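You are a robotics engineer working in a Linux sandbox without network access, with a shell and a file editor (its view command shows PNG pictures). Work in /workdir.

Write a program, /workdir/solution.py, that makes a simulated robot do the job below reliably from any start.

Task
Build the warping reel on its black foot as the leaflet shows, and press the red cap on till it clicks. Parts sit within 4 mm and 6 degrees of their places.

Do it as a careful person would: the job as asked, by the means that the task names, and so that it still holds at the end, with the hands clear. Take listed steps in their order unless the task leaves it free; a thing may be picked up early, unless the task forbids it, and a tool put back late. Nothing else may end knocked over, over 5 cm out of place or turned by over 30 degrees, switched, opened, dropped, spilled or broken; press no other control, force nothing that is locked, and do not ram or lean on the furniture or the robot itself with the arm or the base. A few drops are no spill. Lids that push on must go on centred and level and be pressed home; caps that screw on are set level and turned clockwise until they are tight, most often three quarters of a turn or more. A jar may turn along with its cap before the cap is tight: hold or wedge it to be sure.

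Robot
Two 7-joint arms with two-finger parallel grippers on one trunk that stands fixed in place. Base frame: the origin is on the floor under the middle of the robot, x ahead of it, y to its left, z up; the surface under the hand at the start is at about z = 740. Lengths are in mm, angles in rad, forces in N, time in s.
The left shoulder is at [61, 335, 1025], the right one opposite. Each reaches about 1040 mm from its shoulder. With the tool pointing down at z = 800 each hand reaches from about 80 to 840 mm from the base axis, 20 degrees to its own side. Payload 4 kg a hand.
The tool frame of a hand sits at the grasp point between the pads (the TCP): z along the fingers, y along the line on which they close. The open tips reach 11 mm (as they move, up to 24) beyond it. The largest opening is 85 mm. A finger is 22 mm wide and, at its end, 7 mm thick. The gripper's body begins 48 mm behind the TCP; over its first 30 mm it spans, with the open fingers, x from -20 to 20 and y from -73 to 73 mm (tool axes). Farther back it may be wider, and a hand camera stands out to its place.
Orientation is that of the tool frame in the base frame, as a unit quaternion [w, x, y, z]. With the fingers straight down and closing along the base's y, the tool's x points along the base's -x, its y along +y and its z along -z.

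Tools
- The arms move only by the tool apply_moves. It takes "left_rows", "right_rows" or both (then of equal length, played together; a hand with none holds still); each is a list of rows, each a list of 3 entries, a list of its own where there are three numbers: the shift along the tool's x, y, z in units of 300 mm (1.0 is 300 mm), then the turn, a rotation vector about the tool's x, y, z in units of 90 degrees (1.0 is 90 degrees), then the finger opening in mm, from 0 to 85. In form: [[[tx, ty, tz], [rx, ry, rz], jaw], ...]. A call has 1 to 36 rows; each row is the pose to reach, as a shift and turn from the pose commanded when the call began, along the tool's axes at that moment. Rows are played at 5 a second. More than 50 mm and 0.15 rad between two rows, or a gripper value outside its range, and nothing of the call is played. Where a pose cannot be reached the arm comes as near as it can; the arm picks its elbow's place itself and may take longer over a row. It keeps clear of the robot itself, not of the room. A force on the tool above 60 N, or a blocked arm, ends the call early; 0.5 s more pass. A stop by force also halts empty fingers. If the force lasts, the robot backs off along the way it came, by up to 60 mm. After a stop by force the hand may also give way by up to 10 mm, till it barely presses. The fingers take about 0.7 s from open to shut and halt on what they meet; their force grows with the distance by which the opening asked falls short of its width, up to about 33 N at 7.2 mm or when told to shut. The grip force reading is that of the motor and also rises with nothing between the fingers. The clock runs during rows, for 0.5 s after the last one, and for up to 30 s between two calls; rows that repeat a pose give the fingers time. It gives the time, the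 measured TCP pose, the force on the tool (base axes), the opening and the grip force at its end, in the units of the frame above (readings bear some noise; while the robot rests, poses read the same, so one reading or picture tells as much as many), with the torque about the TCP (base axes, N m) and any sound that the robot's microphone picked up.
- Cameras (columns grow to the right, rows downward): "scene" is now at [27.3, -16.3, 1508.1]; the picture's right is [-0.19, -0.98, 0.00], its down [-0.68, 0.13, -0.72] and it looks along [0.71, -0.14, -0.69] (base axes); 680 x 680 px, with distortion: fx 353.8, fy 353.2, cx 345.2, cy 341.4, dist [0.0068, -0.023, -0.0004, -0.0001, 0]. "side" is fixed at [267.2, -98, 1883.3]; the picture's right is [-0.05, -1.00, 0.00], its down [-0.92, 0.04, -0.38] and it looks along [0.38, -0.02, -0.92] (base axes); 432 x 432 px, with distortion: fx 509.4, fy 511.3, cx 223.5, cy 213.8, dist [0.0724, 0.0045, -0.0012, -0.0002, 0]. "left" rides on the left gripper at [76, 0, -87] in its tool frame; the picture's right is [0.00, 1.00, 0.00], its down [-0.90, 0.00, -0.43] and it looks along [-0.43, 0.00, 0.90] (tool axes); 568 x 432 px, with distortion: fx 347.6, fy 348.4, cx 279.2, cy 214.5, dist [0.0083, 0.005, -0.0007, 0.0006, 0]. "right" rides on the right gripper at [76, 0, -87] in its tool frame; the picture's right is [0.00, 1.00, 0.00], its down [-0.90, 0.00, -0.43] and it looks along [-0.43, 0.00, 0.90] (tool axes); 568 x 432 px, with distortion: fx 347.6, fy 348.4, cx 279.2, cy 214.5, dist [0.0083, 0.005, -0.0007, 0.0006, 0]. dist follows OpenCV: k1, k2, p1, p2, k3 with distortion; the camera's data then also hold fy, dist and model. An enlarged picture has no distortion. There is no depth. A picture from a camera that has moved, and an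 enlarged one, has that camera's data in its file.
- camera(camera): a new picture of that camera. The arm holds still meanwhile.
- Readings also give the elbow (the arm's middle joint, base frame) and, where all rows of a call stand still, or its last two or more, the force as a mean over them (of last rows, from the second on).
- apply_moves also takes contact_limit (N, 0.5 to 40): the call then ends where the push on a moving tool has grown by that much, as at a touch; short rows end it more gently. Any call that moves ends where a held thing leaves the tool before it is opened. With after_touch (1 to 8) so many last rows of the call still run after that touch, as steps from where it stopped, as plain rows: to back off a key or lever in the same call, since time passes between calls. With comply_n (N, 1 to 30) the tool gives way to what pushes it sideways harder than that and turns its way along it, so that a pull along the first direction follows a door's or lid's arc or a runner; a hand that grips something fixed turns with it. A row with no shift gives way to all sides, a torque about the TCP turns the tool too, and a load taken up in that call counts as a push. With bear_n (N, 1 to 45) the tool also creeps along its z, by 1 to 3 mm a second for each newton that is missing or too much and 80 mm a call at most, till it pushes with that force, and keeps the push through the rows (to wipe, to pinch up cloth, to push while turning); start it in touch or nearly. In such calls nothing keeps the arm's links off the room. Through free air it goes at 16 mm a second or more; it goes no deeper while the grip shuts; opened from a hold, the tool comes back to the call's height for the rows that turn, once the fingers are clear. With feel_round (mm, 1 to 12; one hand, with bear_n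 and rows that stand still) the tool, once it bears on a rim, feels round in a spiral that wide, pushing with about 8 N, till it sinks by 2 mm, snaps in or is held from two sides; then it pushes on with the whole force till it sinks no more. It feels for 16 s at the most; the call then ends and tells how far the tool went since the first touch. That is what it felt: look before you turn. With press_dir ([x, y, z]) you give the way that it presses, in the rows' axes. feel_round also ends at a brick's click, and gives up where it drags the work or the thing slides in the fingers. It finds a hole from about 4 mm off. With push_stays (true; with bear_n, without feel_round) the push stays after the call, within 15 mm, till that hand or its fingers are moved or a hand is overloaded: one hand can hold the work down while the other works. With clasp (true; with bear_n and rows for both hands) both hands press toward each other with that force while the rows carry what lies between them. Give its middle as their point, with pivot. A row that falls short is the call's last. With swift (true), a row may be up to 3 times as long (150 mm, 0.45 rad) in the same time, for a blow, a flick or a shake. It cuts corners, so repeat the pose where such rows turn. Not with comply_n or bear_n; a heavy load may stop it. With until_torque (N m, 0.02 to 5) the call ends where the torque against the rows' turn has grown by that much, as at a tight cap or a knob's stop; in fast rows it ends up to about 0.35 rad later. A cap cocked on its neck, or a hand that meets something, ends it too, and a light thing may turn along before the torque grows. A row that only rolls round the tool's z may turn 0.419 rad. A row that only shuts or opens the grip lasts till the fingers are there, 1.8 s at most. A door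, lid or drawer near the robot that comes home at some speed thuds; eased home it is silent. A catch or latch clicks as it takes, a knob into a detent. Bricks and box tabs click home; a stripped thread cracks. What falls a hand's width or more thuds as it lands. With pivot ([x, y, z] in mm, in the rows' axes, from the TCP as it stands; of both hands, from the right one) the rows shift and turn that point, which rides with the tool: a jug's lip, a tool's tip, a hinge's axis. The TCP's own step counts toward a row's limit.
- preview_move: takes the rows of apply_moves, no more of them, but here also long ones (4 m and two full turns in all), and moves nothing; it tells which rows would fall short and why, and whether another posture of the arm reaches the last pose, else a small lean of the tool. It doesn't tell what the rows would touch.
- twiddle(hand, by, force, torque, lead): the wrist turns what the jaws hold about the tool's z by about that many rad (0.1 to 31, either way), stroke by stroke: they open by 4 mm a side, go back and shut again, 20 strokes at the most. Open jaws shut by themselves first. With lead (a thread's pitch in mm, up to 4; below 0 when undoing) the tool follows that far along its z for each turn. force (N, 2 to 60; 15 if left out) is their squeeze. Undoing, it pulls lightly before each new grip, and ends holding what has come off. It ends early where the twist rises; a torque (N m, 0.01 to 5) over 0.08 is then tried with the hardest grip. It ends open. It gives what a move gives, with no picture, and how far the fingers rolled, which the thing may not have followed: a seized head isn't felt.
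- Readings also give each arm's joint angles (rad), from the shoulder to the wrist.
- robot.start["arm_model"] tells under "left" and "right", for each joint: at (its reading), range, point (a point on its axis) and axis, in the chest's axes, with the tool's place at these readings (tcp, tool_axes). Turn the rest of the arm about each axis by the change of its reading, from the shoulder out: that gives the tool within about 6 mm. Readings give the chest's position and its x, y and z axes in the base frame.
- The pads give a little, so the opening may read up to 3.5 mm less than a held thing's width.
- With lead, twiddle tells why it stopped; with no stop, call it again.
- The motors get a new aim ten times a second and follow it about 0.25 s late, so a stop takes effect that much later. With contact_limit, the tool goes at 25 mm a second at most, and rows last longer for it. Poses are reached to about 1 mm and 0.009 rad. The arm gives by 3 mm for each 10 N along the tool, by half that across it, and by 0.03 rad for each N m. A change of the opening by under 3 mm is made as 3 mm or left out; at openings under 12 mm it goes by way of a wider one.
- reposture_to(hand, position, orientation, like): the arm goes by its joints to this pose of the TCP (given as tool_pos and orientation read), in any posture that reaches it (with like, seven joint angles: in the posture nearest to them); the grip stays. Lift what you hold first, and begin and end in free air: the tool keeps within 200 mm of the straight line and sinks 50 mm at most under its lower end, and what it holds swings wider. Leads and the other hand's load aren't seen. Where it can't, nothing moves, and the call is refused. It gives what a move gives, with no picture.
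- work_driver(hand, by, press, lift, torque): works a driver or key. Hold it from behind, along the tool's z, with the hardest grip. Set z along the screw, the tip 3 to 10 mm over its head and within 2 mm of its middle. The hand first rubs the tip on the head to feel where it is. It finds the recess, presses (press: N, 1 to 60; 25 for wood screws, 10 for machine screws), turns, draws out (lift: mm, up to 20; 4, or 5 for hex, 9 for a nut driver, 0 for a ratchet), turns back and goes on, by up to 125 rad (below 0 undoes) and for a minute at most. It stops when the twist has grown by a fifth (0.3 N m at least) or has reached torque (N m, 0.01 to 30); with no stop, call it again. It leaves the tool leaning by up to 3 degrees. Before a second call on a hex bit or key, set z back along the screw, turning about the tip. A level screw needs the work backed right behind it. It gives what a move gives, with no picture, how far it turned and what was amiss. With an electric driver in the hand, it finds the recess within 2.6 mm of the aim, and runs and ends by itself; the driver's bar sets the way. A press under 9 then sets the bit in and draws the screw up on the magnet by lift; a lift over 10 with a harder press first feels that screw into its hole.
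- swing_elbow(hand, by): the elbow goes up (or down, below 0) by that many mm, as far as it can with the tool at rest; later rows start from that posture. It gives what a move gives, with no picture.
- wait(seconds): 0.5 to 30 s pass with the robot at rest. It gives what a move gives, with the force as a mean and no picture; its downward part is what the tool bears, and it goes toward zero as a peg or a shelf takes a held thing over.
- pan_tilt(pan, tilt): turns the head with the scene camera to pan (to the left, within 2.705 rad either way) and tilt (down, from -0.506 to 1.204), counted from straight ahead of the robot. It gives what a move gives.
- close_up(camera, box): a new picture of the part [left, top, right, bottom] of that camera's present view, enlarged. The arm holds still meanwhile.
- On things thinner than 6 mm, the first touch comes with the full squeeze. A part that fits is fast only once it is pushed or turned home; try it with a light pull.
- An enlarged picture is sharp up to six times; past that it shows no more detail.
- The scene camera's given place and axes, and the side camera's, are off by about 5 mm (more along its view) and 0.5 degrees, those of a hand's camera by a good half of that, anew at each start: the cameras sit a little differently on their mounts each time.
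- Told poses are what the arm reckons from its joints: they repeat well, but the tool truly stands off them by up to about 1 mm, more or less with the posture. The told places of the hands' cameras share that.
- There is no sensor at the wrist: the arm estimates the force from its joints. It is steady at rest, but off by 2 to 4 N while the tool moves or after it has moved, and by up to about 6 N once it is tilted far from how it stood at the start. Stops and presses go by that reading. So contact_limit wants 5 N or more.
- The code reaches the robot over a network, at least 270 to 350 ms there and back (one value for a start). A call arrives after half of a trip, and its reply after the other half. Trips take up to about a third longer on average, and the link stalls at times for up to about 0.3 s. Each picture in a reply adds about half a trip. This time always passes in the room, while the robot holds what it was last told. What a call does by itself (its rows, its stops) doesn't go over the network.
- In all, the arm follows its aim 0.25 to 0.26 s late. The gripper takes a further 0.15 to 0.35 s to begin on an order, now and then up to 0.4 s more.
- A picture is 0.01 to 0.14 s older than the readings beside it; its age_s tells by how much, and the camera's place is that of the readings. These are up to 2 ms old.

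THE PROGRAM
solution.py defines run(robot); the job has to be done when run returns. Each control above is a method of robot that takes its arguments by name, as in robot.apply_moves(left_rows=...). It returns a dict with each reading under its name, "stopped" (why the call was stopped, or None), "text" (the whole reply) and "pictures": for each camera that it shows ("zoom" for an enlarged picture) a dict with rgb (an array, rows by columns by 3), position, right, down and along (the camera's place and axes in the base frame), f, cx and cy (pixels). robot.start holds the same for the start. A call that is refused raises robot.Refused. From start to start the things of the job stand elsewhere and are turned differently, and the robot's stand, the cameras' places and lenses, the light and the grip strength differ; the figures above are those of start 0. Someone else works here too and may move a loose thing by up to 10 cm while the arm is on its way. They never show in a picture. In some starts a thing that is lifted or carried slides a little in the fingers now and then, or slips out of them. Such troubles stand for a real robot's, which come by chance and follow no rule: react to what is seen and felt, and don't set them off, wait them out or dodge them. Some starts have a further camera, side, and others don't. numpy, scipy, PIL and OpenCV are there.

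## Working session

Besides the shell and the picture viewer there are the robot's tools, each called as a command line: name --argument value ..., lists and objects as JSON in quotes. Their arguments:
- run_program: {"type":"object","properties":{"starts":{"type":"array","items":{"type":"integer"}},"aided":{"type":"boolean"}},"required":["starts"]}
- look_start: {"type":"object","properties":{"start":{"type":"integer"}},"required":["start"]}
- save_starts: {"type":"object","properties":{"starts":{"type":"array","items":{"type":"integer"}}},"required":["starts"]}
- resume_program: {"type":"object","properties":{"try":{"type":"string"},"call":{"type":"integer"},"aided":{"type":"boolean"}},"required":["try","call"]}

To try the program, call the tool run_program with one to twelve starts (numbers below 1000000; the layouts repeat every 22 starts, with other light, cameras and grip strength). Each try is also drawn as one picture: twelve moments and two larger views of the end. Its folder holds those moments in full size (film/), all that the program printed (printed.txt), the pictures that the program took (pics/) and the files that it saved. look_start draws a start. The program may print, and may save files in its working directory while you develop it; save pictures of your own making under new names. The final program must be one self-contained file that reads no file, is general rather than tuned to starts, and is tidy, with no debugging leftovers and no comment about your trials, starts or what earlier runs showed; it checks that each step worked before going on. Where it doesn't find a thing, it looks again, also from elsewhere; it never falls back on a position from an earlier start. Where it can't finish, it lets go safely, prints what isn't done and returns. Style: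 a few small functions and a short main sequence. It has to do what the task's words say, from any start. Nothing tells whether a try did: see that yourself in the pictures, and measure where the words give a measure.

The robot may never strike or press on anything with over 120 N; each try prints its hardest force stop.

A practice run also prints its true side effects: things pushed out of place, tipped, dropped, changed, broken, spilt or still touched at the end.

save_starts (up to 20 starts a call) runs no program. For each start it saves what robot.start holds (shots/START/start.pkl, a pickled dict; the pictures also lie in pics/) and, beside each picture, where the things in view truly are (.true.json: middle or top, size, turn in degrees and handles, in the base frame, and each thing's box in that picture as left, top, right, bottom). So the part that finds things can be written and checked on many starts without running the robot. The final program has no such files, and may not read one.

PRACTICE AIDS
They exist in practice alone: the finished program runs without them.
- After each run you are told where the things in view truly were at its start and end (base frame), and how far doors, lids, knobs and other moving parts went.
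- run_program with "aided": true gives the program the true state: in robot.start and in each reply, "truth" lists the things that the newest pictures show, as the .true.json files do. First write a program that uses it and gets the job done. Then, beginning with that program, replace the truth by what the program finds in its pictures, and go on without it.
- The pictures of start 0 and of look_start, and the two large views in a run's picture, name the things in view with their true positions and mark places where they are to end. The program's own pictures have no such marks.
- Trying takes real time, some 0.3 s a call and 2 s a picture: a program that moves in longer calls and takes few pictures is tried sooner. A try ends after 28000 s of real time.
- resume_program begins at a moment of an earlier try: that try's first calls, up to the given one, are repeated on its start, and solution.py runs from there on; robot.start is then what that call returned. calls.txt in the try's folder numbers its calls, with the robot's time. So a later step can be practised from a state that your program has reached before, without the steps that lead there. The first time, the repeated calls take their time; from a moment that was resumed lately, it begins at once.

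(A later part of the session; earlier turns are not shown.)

View /tmp/m.png

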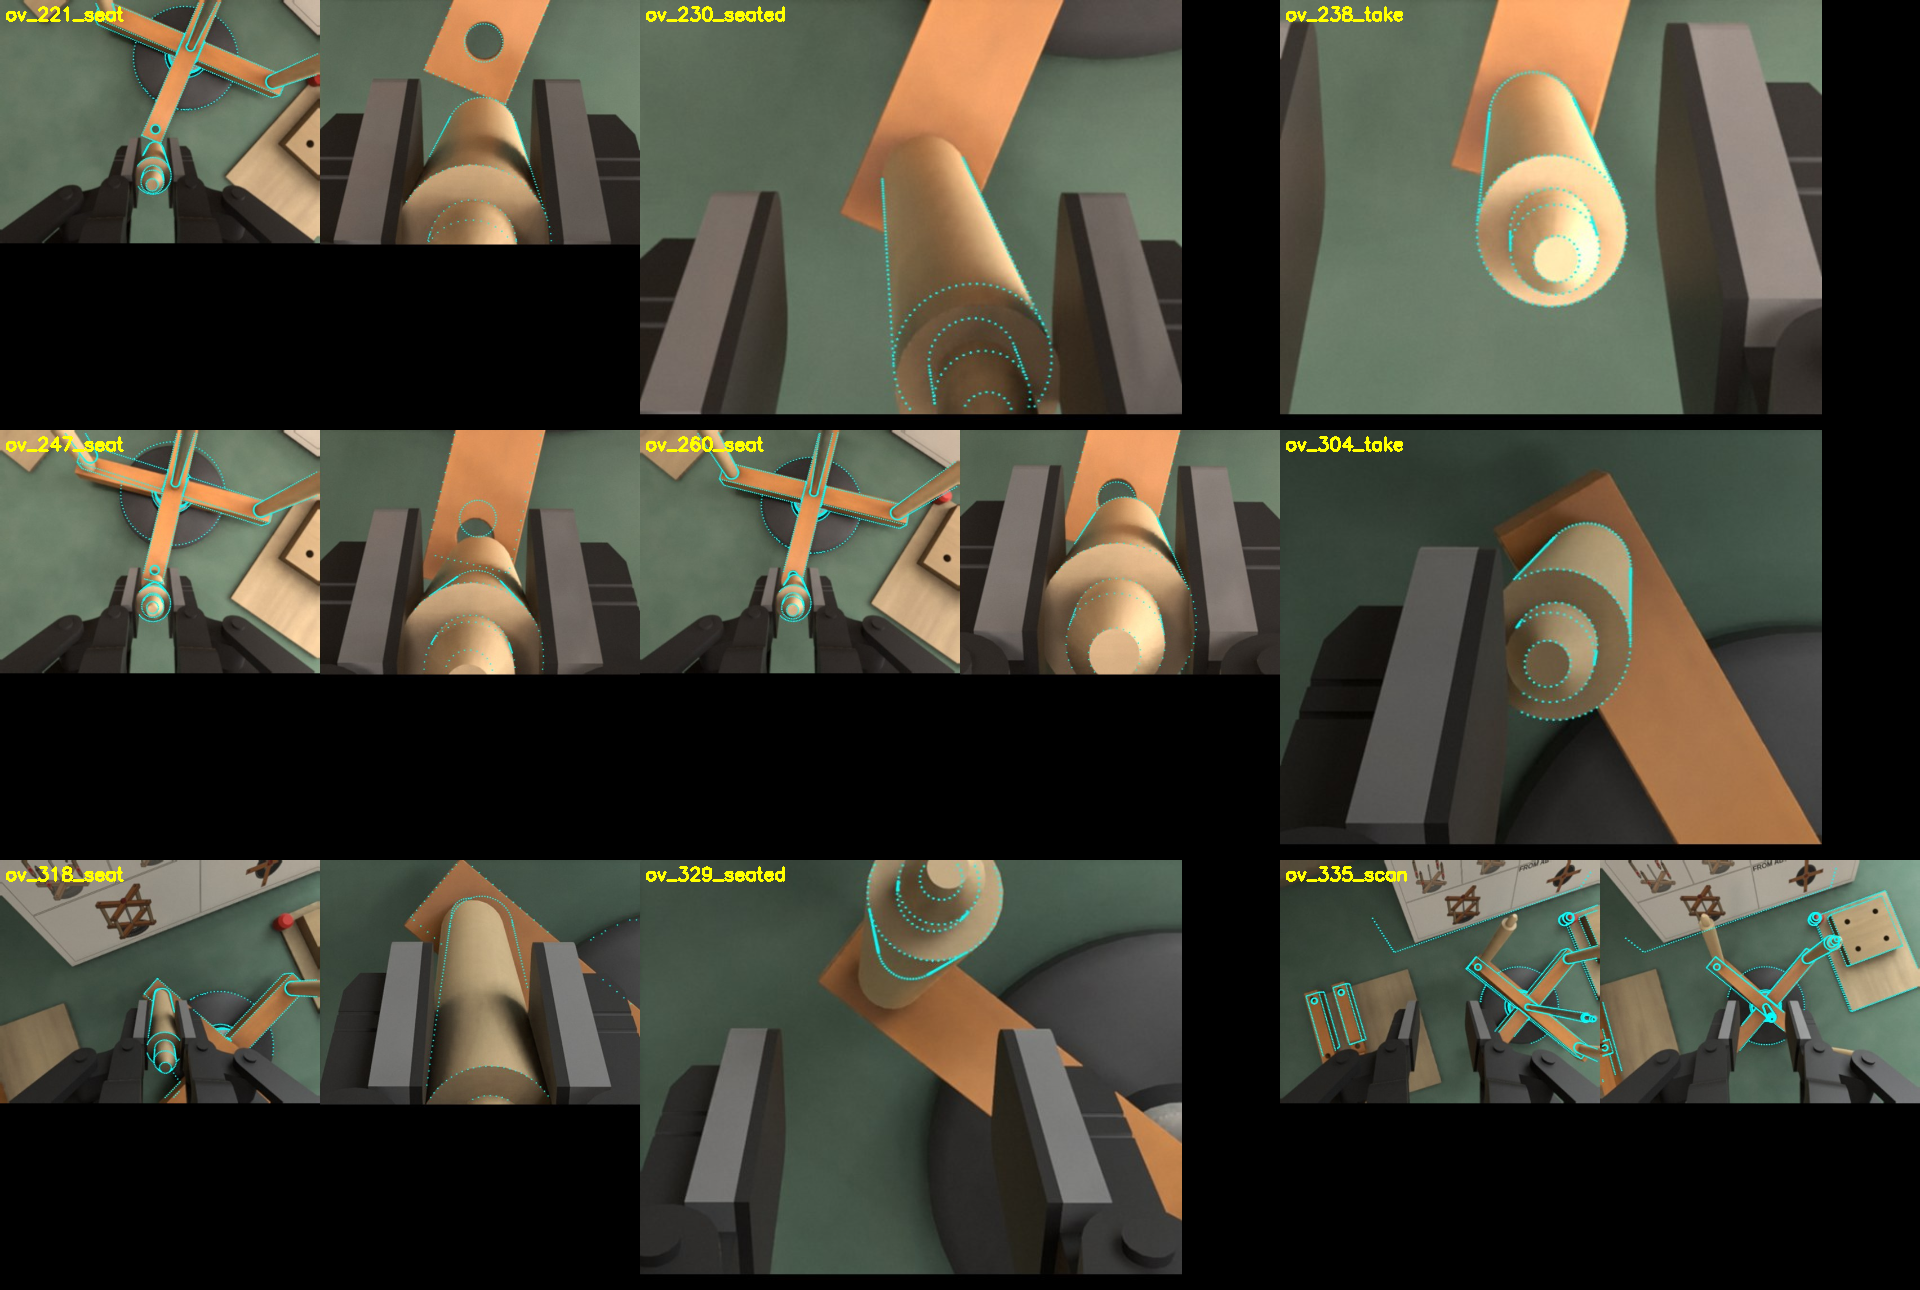

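```bash
cd /workdir; ls runs/039_start271/pics | sed -n '150,215p' | tr '\n' ' '; grep -n "STAVE\b.*=\|^ARM\b\|HOLE\|PEG" dev/p1_geom.py | head -20; python3 - <<'E'
import cv2,numpy as np
d='/workdir/runs/039_start271/'
names=['ov_335_scan','ov_341_scan','ov_351_scan']
ims=[]
for n in names:
    im=cv2.imread(d+n+'.jpg'); s=min(1500/im.shape[1],570/im.shape[0]); im=cv2.resize(im,None,fx=s,fy=s)
    c=np.zeros((575,1500,3),np.uint8); c[:im.shape[0],:im.shape[1]]=im; cv2.putText(c,n,(5,20),0,0.6,(0,255,255),2); ims.append(c)
cv2.imwrite('/tmp/m.png',np.vstack(ims))
E
```

```text
359_zoom.png 371_zoom.json 371_zoom.png 373_zoom.json 373_zoom.png 375_left.json 375_left.png 377_left.json 377_left.png 380_zoom.json 380_zoom.png 382_right.json 382_right.png 384_right.json 384_right.png 386_right.json 386_right.png 388_right.json 388_right.png 393_left.json 393_left.png 395_left.json 395_left.png 399_right.json 399_right.png 402_right.json 402_right.png 405_left.json 405_left.png 407_left.json 407_left.png 411_right.json 411_right.png 413_right.json 413_right.png 415_right.json 415_right.png 417_right.json 417_right.png 421_left.json 421_left.png 423_left.json 423_left.png 426_left.json 426_left.png 428_left.json 428_left.png 430_left.json 430_left.png 432_left.json 432_left.png 434_left.json 434_left.png 436_left.json 436_left.png 439_left.json 439_left.png 441_left.json 441_left.png 444_zoom.json 444_zoom.png 446_left.json 446_left.png 448_left.json 448_left.png 450_zoom.json 228:HOLE_X, NOTCH_X = 116.0, 13.7
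237:STAVE = Turned([[(2.5, -76), (5, -71), (5, -60)], [(9, -60), (9, 60)], [(5, 60), (5, 71), (2.5, 76)]],
240:ARM = Shape([box((-130, -NOTCH_X), (-13, 13), (-9, 9)), box((NOTCH_X, 130), (-13, 13), (-9, 9)),
244:                      + [circle(5.6, z, x) for x, top in ((-HOLE_X, 9), (0, 0), (HOLE_X, 9)) for z in (-9, top)]),
248:                ARM.sharp_edges[ARM.sharp_edges[:, 0] > HOLE_X - 25] - (HOLE_X, 0, 0, 0, 0, 0))
255:RACK_HOLES = [(x, y, 84.0) for x in (10, 68) for y in (-30, 30)]
```

View /tmp/m.png

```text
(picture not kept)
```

```bash
cd /workdir; cat dev/p3_find.py
```

```text
# ---------------------------------------------------------------- finding things in pictures

LEAST_SCORE = {RING: 0.52, ARM: 0.63, STAVE: 0.52, CAP: 0.52}


def flat_map(view, mask, z, centre, half, cell):
    """A mask laid out on a level plane round a centre (rows along x), and the place of each cell."""
    xs, ys = (np.arange(-h, h + 1, cell) + c for h, c in zip(half, centre))
    places = np.dstack([*np.meshgrid(xs, ys, indexing="ij"), np.full((len(xs), len(ys)), z)])
    return view.sample(mask, view.pixels(places)), places


def blobs(mask):
    """The mask's patches as arrays of (column, row), the largest first."""
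    _, labels, stats, _ = cv2.connectedComponentsWithStats((mask > 0.5).astype(np.uint8))
    order = 1 + np.argsort(-stats[1:, cv2.CC_STAT_AREA])
    return [np.argwhere(labels == k)[:, ::-1] for k in order[:25] if stats[k, cv2.CC_STAT_AREA] > 12]


def unexplained(view, colour, known):
    """The table's pixels of a colour, but for those of known things of that colour and of the leaflet."""
    mask = view.colours[colour] * view.table
    cover = np.zeros(mask.shape, np.uint8)
    for thing in known:
        for piece in thing.shape.pieces if thing.shape.colour in (colour, "") else ():
            outline = cv2.convexHull(np.clip(view.pixels(carry(thing.pose, piece)), -9000, 9000).astype(np.int32))
            cv2.fillConvexPoly(cover, outline, 1)
    return mask * (cv2.dilate(cover, np.ones((5, 5), np.uint8)) == 0)


def places_of(view, mask, z):
    """Where the mask's pixels lie on a level, as far as that is within the robot's range."""
    places = view.on_level(np.argwhere(mask > 0.5)[:, ::-1], z)
    return places[(np.abs(places[:, :2] - (650, 0)) < (420, 800)).all(1)]


def table_outline(view):
    """The corners of the green table top."""
    green, places = flat_map(view, view.colours["green"], TABLE_Z, (650, 0), (450, 900), 4)
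    patches = blobs(cv2.erode(green, np.ones((3, 3), np.uint8)))
    cells = np.vstack([patch for patch in patches if len(patch) > len(patches[0]) / 20])
    corners = cv2.convexHull(places[cells[:, 1], cells[:, 0], :2].astype(np.float32))[:, 0]
    return np.c_[corners, np.full(len(corners), TABLE_Z)]


def dark_discs(view, centre, half):
    """Places round a centre where the foot may stand: round, largely dark patches with green round them."""
    dark, places = flat_map(view, view.colours["grey"], TABLE_Z + 13, centre, np.add(half, 100), 3)
    green = flat_map(view, view.colours["green"], TABLE_Z + 13, centre, np.add(half, 100), 3)[0]
    radius = np.hypot(*np.mgrid[-34:35, -34:35]) * 3.0
    inside, around = (ring / ring.sum() for ring in (radius < 76, (radius > 82) & (radius < 96)))
    match = (cv2.filter2D(1 - green, -1, inside) ** 3 * cv2.filter2D(green, -1, around)
             * np.sqrt(np.abs(cv2.filter2D(dark, -1, inside))) * (np.abs(places[..., :2] - centre) < half).all(2))
    return [pose[:3, 3] - 13 * UP for pose in peaks(places.reshape(-1, 3), np.zeros(1), [match.ravel()], 50, 30, 0.2)]


def foot_places(view, foot):
    """Where the foot stood, and then the places nearby that it may have been moved to."""
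    return [foot.at.copy(), *dark_discs(view, foot.at[:2], (130, 130))[:4]]


def find_foot(view):
    guesses = [Thing(FOOT, frame(place)) for place in dark_discs(view, (650, 0), (330, 550))]
    foot, score = best_of(guesses, [view], [], (5, 5, 0, 0, 0, 0), 12) if guesses else (None, 0)
    return foot if score > 0.42 else None


def find_leaflet(view, foot):
    """The leaflet, from the long pale strip that its lower edge makes on the table behind the foot."""
    pale = np.maximum(view.colours["white"], unexplained(view, "grey", [foot])) * view.table
    strips = best_bars([view], [cv2.morphologyEx(pale, cv2.MORPH_CLOSE, np.ones((5, 5)))], [], TABLE_Z, 420, 30, 0.35)
    guesses = [Thing(LEAFLET, frame(strip[:3, 3]) @ turn(z=wrapped(bearing(strip[:3, 1]), 180)) @ shift(-15))
               for strip in strips]
    guesses = [guess for guess in guesses if carry(inv(guess.pose), foot.at)[0] < -60][:4]
    return best_of(guesses, [view], [foot], (5, 5, 0, 0, 0, 3), 20)[0] if guesses else None


def best_bars(views, masks, known, z, length, width, least):
    """Where bars of this size lie on a level, as far as the views' masks tell: their poses, the clearest first."""
    cell = max(2.0, length / 130, width / 40)
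    covered = np.vstack([places_of(view, mask, z) for view, mask in zip(views, masks)])
    if len(covered) < 70:
        return []
    centre, half = (covered.min(0) + covered.max(0))[:2] / 2, np.ptp(covered, axis=0)[:2] / 2 + 60
    votes, voters = 0.004, 0.01
    for view, mask in zip(views, masks):
        flat, places = flat_map(view, mask, z, centre, half, cell)
        seen = view.shows(places.reshape(-1, 3), known).reshape(flat.shape)
        votes, voters = votes + flat * seen, voters + seen
    level = (votes / voters).astype(np.float32)
    count = int((np.hypot(length, width) / 2 + 16) / cell)
    x, y = np.mgrid[-count:count + 1, -count:count + 1] * cell
    yaws, matches = np.arange(-90, 90, 2.5), []
    for yaw in np.radians(yaws):
        along, across = np.abs(x * np.cos(yaw) + y * np.sin(yaw)), np.abs(y * np.cos(yaw) - x * np.sin(yaw))
        bar = (along < length / 2) & (across < width / 2)
        rim = (along < length / 2 + 14) & (across < width / 2 + 12) & ~bar
        kernel = (bar / bar.sum() - 0.5 * rim / rim.sum()).astype(np.float32)
        matches.append(cv2.filter2D(level, -1, kernel, borderType=cv2.BORDER_CONSTANT))
    return peaks(places.reshape(-1, 3), yaws, np.reshape(matches, (len(yaws), -1)), length, width, least)


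def peaks(places, yaws, matches, length, width, least):
    """The poses of the best matches, given for each yaw and place, that don't overlap one another."""
    yaw_at, match, poses = yaws[np.argmax(matches, 0)], np.max(matches, 0), []
    while match.max() > least and len(poses) < 8:
        poses.append(frame(places[match.argmax()]) @ turn(z=yaw_at[match.argmax()]))
        match[(np.abs(carry(inv(poses[-1]), places))[:, :2] < (length * 0.6, width)).all(1)] = 0
    return poses


def fit_lying(shape, bar, attitudes, views, others):
    """An arm or stave along a bar that was seen on a level; either end may rest on something higher."""
    half, eye = shape.corners.max(), np.mean([view.eye for view in views], axis=0)
    slack = (4, 4, 4, 2, 2, 3) if len(views) > 1 else (4, 4, 0, 0, 0, 3)
    best, most = None, 0.0
    for rises in [(0, 0), (15, 0), (0, 15), (15, 15), (32, 0), (0, 32), (55, 0), (0, 55), (40, 40)]:
        ends = carry(bar, [(-half, 0, 0), (half, 0, 0)])
        ends += (eye - ends) * np.array(rises)[:, None] / (eye[2] - ends[:, 2:])
        along = unit(ends[1] - ends[0])
        level = frame(ends.mean(0)) @ turn(z=bearing(along)) @ turn(y=-np.degrees(np.arcsin(along[2])))
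        guesses = [Thing(shape, level @ attitude) for attitude in attitudes]
        for guess in guesses:
            search([guess], views, others, 8, 3)
            slide(guess, views, others, 100)
        thing, score = best_of(guesses, views, others, slack, 2)
        best, most = (thing, score) if score > most else (best, most)
        if most > 0.7 or len(views) == 1:
            break
    least = LEAST_SCORE[shape] - 0.1 * (len(views) == 1)
    return best if most > least and colour_share(best, views, others) > 0.5 else None


def spot_arms(views, known, earlier):
    """The arms, looked for along orange bars and where they were seen earlier."""
    masks = [unexplained(view, "orange", known) for view in views]
    bars = [bar @ shift(z=-6) for bar in best_bars(views, masks, known, TABLE_Z + 21, 260, 28, 0.45)]
    bars += [shift(*arm.at[:2], TABLE_Z + 15) @ turn(z=bearing(arm.pose[:3, 0])) for arm in earlier
             if all(Thing(ARM, bar).gap([arm.at]) > 4 for bar in bars)]
    attitudes, arms = [shift(z=2 * (roll % 180 > 0)) @ turn(x=roll) for roll in (0, 180, 90, 270)], []
    for k, bar in enumerate(bars):
        others = known + arms + [Thing(ARM, later @ shift(z=-2)) for later in bars[k + 1:]]
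        arm = fit_lying(ARM, bar, attitudes, views, others)
        arms += [arm] if arm and all(other.gap([arm.at]) > 4 for other in arms) else []
    return arms


def spot_lying_staves(views, known, earlier):
    """Staves are as pale as the boards that they may lie on, so they are looked for by their outlines."""
    view, staves = views[0], []
    wood = unexplained(view, "tan", [thing for thing in known if thing.shape is not RACK])
    places = places_of(view, cv2.morphologyEx(wood, cv2.MORPH_OPEN, np.ones((3, 3))), TABLE_Z + 12)
    places = np.unique(np.round(places / 4), axis=0) * 4
    if len(places) < 20:
        return []
    middle, yaws = view.on_level(np.array(wood.shape[::-1]) / 2, TABLE_Z + 12), np.arange(0, 180, 5)
    moves, blur = [frame(place - middle) for place in places], blur_for(3, middle, [view])
    matches = [edge_scores([Thing(STAVE, frame(middle) @ turn(z=yaw) @ turn(y=90))], [view], [], moves, blur)
               for yaw in yaws]
    bars = [shift(*stave.at[:2], TABLE_Z + 12) @ turn(z=bearing(stave.pose[:3, 2])) for stave in earlier
            if abs(stave.pose[2, 2]) < 0.7]
    for bar in bars + peaks(places, yaws, matches, 120, 14, 0.3):
        staves.append(fit_lying(STAVE, bar, [turn(y=90)], views, known))
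    staves = [stave for stave in staves if stave and stave.clearance(known) > -4]
    staves.sort(key=lambda stave: -likeness([stave], views, known))
    return [stave for k, stave in enumerate(staves) if all(other.gap([stave.at]) > 4 for other in staves[:k])]


def round_places(views, shape, known, area):
    """The places of patches of the shape's colour that are about as large as it is, in all the views."""
    def rays(view):
        for patch in blobs(unexplained(view, shape.colour, known)):
            distance = norm(view.on_level(patch.mean(0), TABLE_Z + 11) - view.eye)
            if 0.2 < len(patch) * (distance / view.f) ** 2 / area < 2.2:
                yield view.rays(patch.mean(0))

    places = []
    for bundle in product(*(list(islice(rays(view), 4)) for view in views)):
        across = [np.eye(3) - np.outer(ray, ray) for ray in bundle]
        level = 1e-4 * np.outer(UP, UP)
        place = np.linalg.solve(sum(across) + level, sum(plane @ view.eye for plane, view in zip(across, views))
                                + level @ UP * (TABLE_Z + 11))
        if -15 < place[2] - TABLE_Z < 220 and norm(across[0] @ (place - views[0].eye)) < 8:
            places.append(place)
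    return places


def spot_ring(views, known, earlier):
    """The ring; in bright light its patch may merge with a board in one of the views."""
    slack = (4, 4, 5, 10, 10, 0) if len(views) > 1 else (4, 4, 0, 0, 0, 0)
    places = round_places(views, RING, known, 2300) + [ring.at for ring in earlier]
    places += [place for view in views if len(views) > 1 for place in round_places([view], RING, known, 2300)]
    if not places:
        return []
    ring, score = best_of([Thing(RING, frame(place)) for place in places], views, known, slack, 14)
    if len(views) > 1:
        leans = [(0, 0)] + list(product((10, 25), range(0, 360, 90)))
        ring, score = best_of(leaning(RING, ring.at, leans), views, known, slack, 2)
    return [ring] if score > 0.45 and colour_share(ring, views, known) > 0.45 else []


def spot_cap(views, known, earlier):
    """The cap; it may lie any way up, so the likeliest headings are tried for each of many tilts."""
    def nudge(cap):
        scores = edge_scores([cap], views, known, moves, blur_for(1.2, cap.at, views))
        move_all([cap], moves[np.argmax(scores)])
        return scores.max()

    places = round_places(views, CAP, known, 420)
    if len(views) == 1 or not places + earlier:
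        return [Thing(CAP, frame(place)) for place in places[:1]]
    place, slack, guesses = places[0] if places else earlier[0].at, (2, 2, 2, 20, 20, 20), []
    moves = [frame(step) for step in product(range(-4, 5, 2), repeat=3)]
    for tilt, step in ((0, 360), (18, 45), (35, 30), (55, 30), (88, 10), (145, 30), (162, 45), (180, 360)):
        leans = product([tilt], range(0, 360, step))
        guesses += sorted(leaning(CAP, place, leans), key=nudge)[-1 - 60 // step:]
    cap = best_of(guesses, views, known, slack, 1, lenient_likeness)[0]
    cap, score = best_of([cap, turned_over(cap)], views, known, slack, 1, lenient_likeness)
    return [cap] if score > LEAST_SCORE[CAP] and colour_share(cap, views, known) > 0.4 else []


def turned_over(cap):
    """The cap the other way up, with its straight wall in the same place, so that it looks much the same."""
    return Thing(CAP, cap.pose @ shift(z=-4.4) @ turn(x=180))


def leaning(shape, place, leans):
    return [Thing(shape, frame(place) @ turn(z=heading) @ turn(y=tilt)) for tilt, heading in leans]


def spot_on_seat(shape, seat, views, known):
    """The part that sits on this seat. An arm may instead rest higher on the axle, or have sunk to the lower cross."""
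    def doubles(arm):
        return any(other.shape is ARM and abs(arm.at[2] - other.at[2]) < 12
                   and abs(arm.pose[:3, 0] @ other.pose[:3, 0]) > 0.5 for other in known)

    levels = {seat[2, 3], seat[2, 3] + 17, TABLE_Z + LOWER_CROSS + 18} if shape is ARM else [seat[2, 3]]
    guesses = [Thing(shape, shift(z=level - seat[2, 3]) @ seat) for level in levels]
    if shape is STAVE:
        guesses.append(Thing(shape, seat))
        sway(guesses[-1], views, known)
    for guess in guesses if shape is ARM else ():
        search([guess], views, known, 0, 90)
    part, score = best_of(guesses, views, known, (2, 2, 4, 2, 2, 3 * (shape is ARM)), 4,
                          lambda parts, *seen: 0 if shape is ARM and doubles(parts[0]) else likeness(parts, *seen))
    return [part] if score > LEAST_SCORE[shape] and colour_share(part, views, known) > 0.4 else []


def is_covered(stave, things):
    return any(thing.shape is ARM and thing.gap([stave.at + 69 * UP]) < 0 for thing in things)


def hole_light(stave, view):
    """How light the hole in the arm over a stave is, next to the arm: dark if it is empty, pale if the peg is in."""
    top, places = flat_map(view, view.rgb[..., 2], stave.at[2] + 77, stave.at[:2], (12, 12), 1)
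    widened = cv2.dilate(top, cv2.getStructuringElement(cv2.MORPH_ELLIPSE, (9, 9)))
    radius = norm(places[..., :2] - stave.at[:2], axis=2)
    return widened[radius < 8.5].min() / max(np.median(top[radius < 11]), 1)


def is_upright(stave, views, others, least):
    """Whether a stave's peg shows in the arm over it, or else its outline does, and hardly any better if leaning."""
    if is_covered(stave, others):
        return min(hole_light(stave, view) for view in views) > 0.55
    upright, askew = (Thing(STAVE, frame(stave.at)) for _ in range(2))
    search([upright], views, others, 2)
    sway(askew, views, others)
    rival = fit([askew], views, others, (1, 1, 0.5, 2, 2, 0)) * (angle_between(askew.pose[:3, 2], UP) > 3)
    return fit([upright], views, others, (1, 1, 0.5, 0.5, 0.5, 0)) > max(least, rival - 0.08)


def rack_score(racks, views, others):
    """Like the edge score, with something added for staves that stand in the rack's holes."""
    staves = [Thing(STAVE, racks[0].pose @ shift(*hole)) for hole in RACK_HOLES]
    return edge_score(racks, views, others) + edge_scores(staves, views, [*racks, *others], [np.eye(4)], 2.0)[0] / 3


def find_rack(view, known):
    """The stave rack: a pale wooden plate with a block on it."""
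    wood = cv2.morphologyEx(unexplained(view, "tan", known), cv2.MORPH_OPEN, np.ones((3, 3)))
    plates = best_bars([view], [wood], known, TABLE_Z + 6, 210, 160, 0.45)[:3]
    guesses = [Thing(RACK, plate @ shift(z=-6) @ turn(z=yaw)) for plate in plates for yaw in (0, 90, 180, 270)]
    if not guesses:
        return None
    for guess in guesses:
        search([guess], [view], known, 20, 12)
    rack, score = best_of(guesses, [view], known, (4, 4, 0, 0, 0, 3), 4, rack_score)
    return rack if score > 0.55 else None


def staves_in(rack, views, known):
    """The staves that stand in the rack."""
    staves = [Thing(STAVE, rack.pose @ shift(*hole)) for hole in RACK_HOLES]
    for stave in sorted(staves, key=lambda stave: norm(stave.at - views[0].eye)):
        others = known + [other for other in staves if other is not stave]
        if not refit(stave, views, others, 0, (1, 1, 1, 1, 1, 0), 0.45) or colour_share(stave, views, others) < 0.6:
            staves.remove(stave)
    return staves
```

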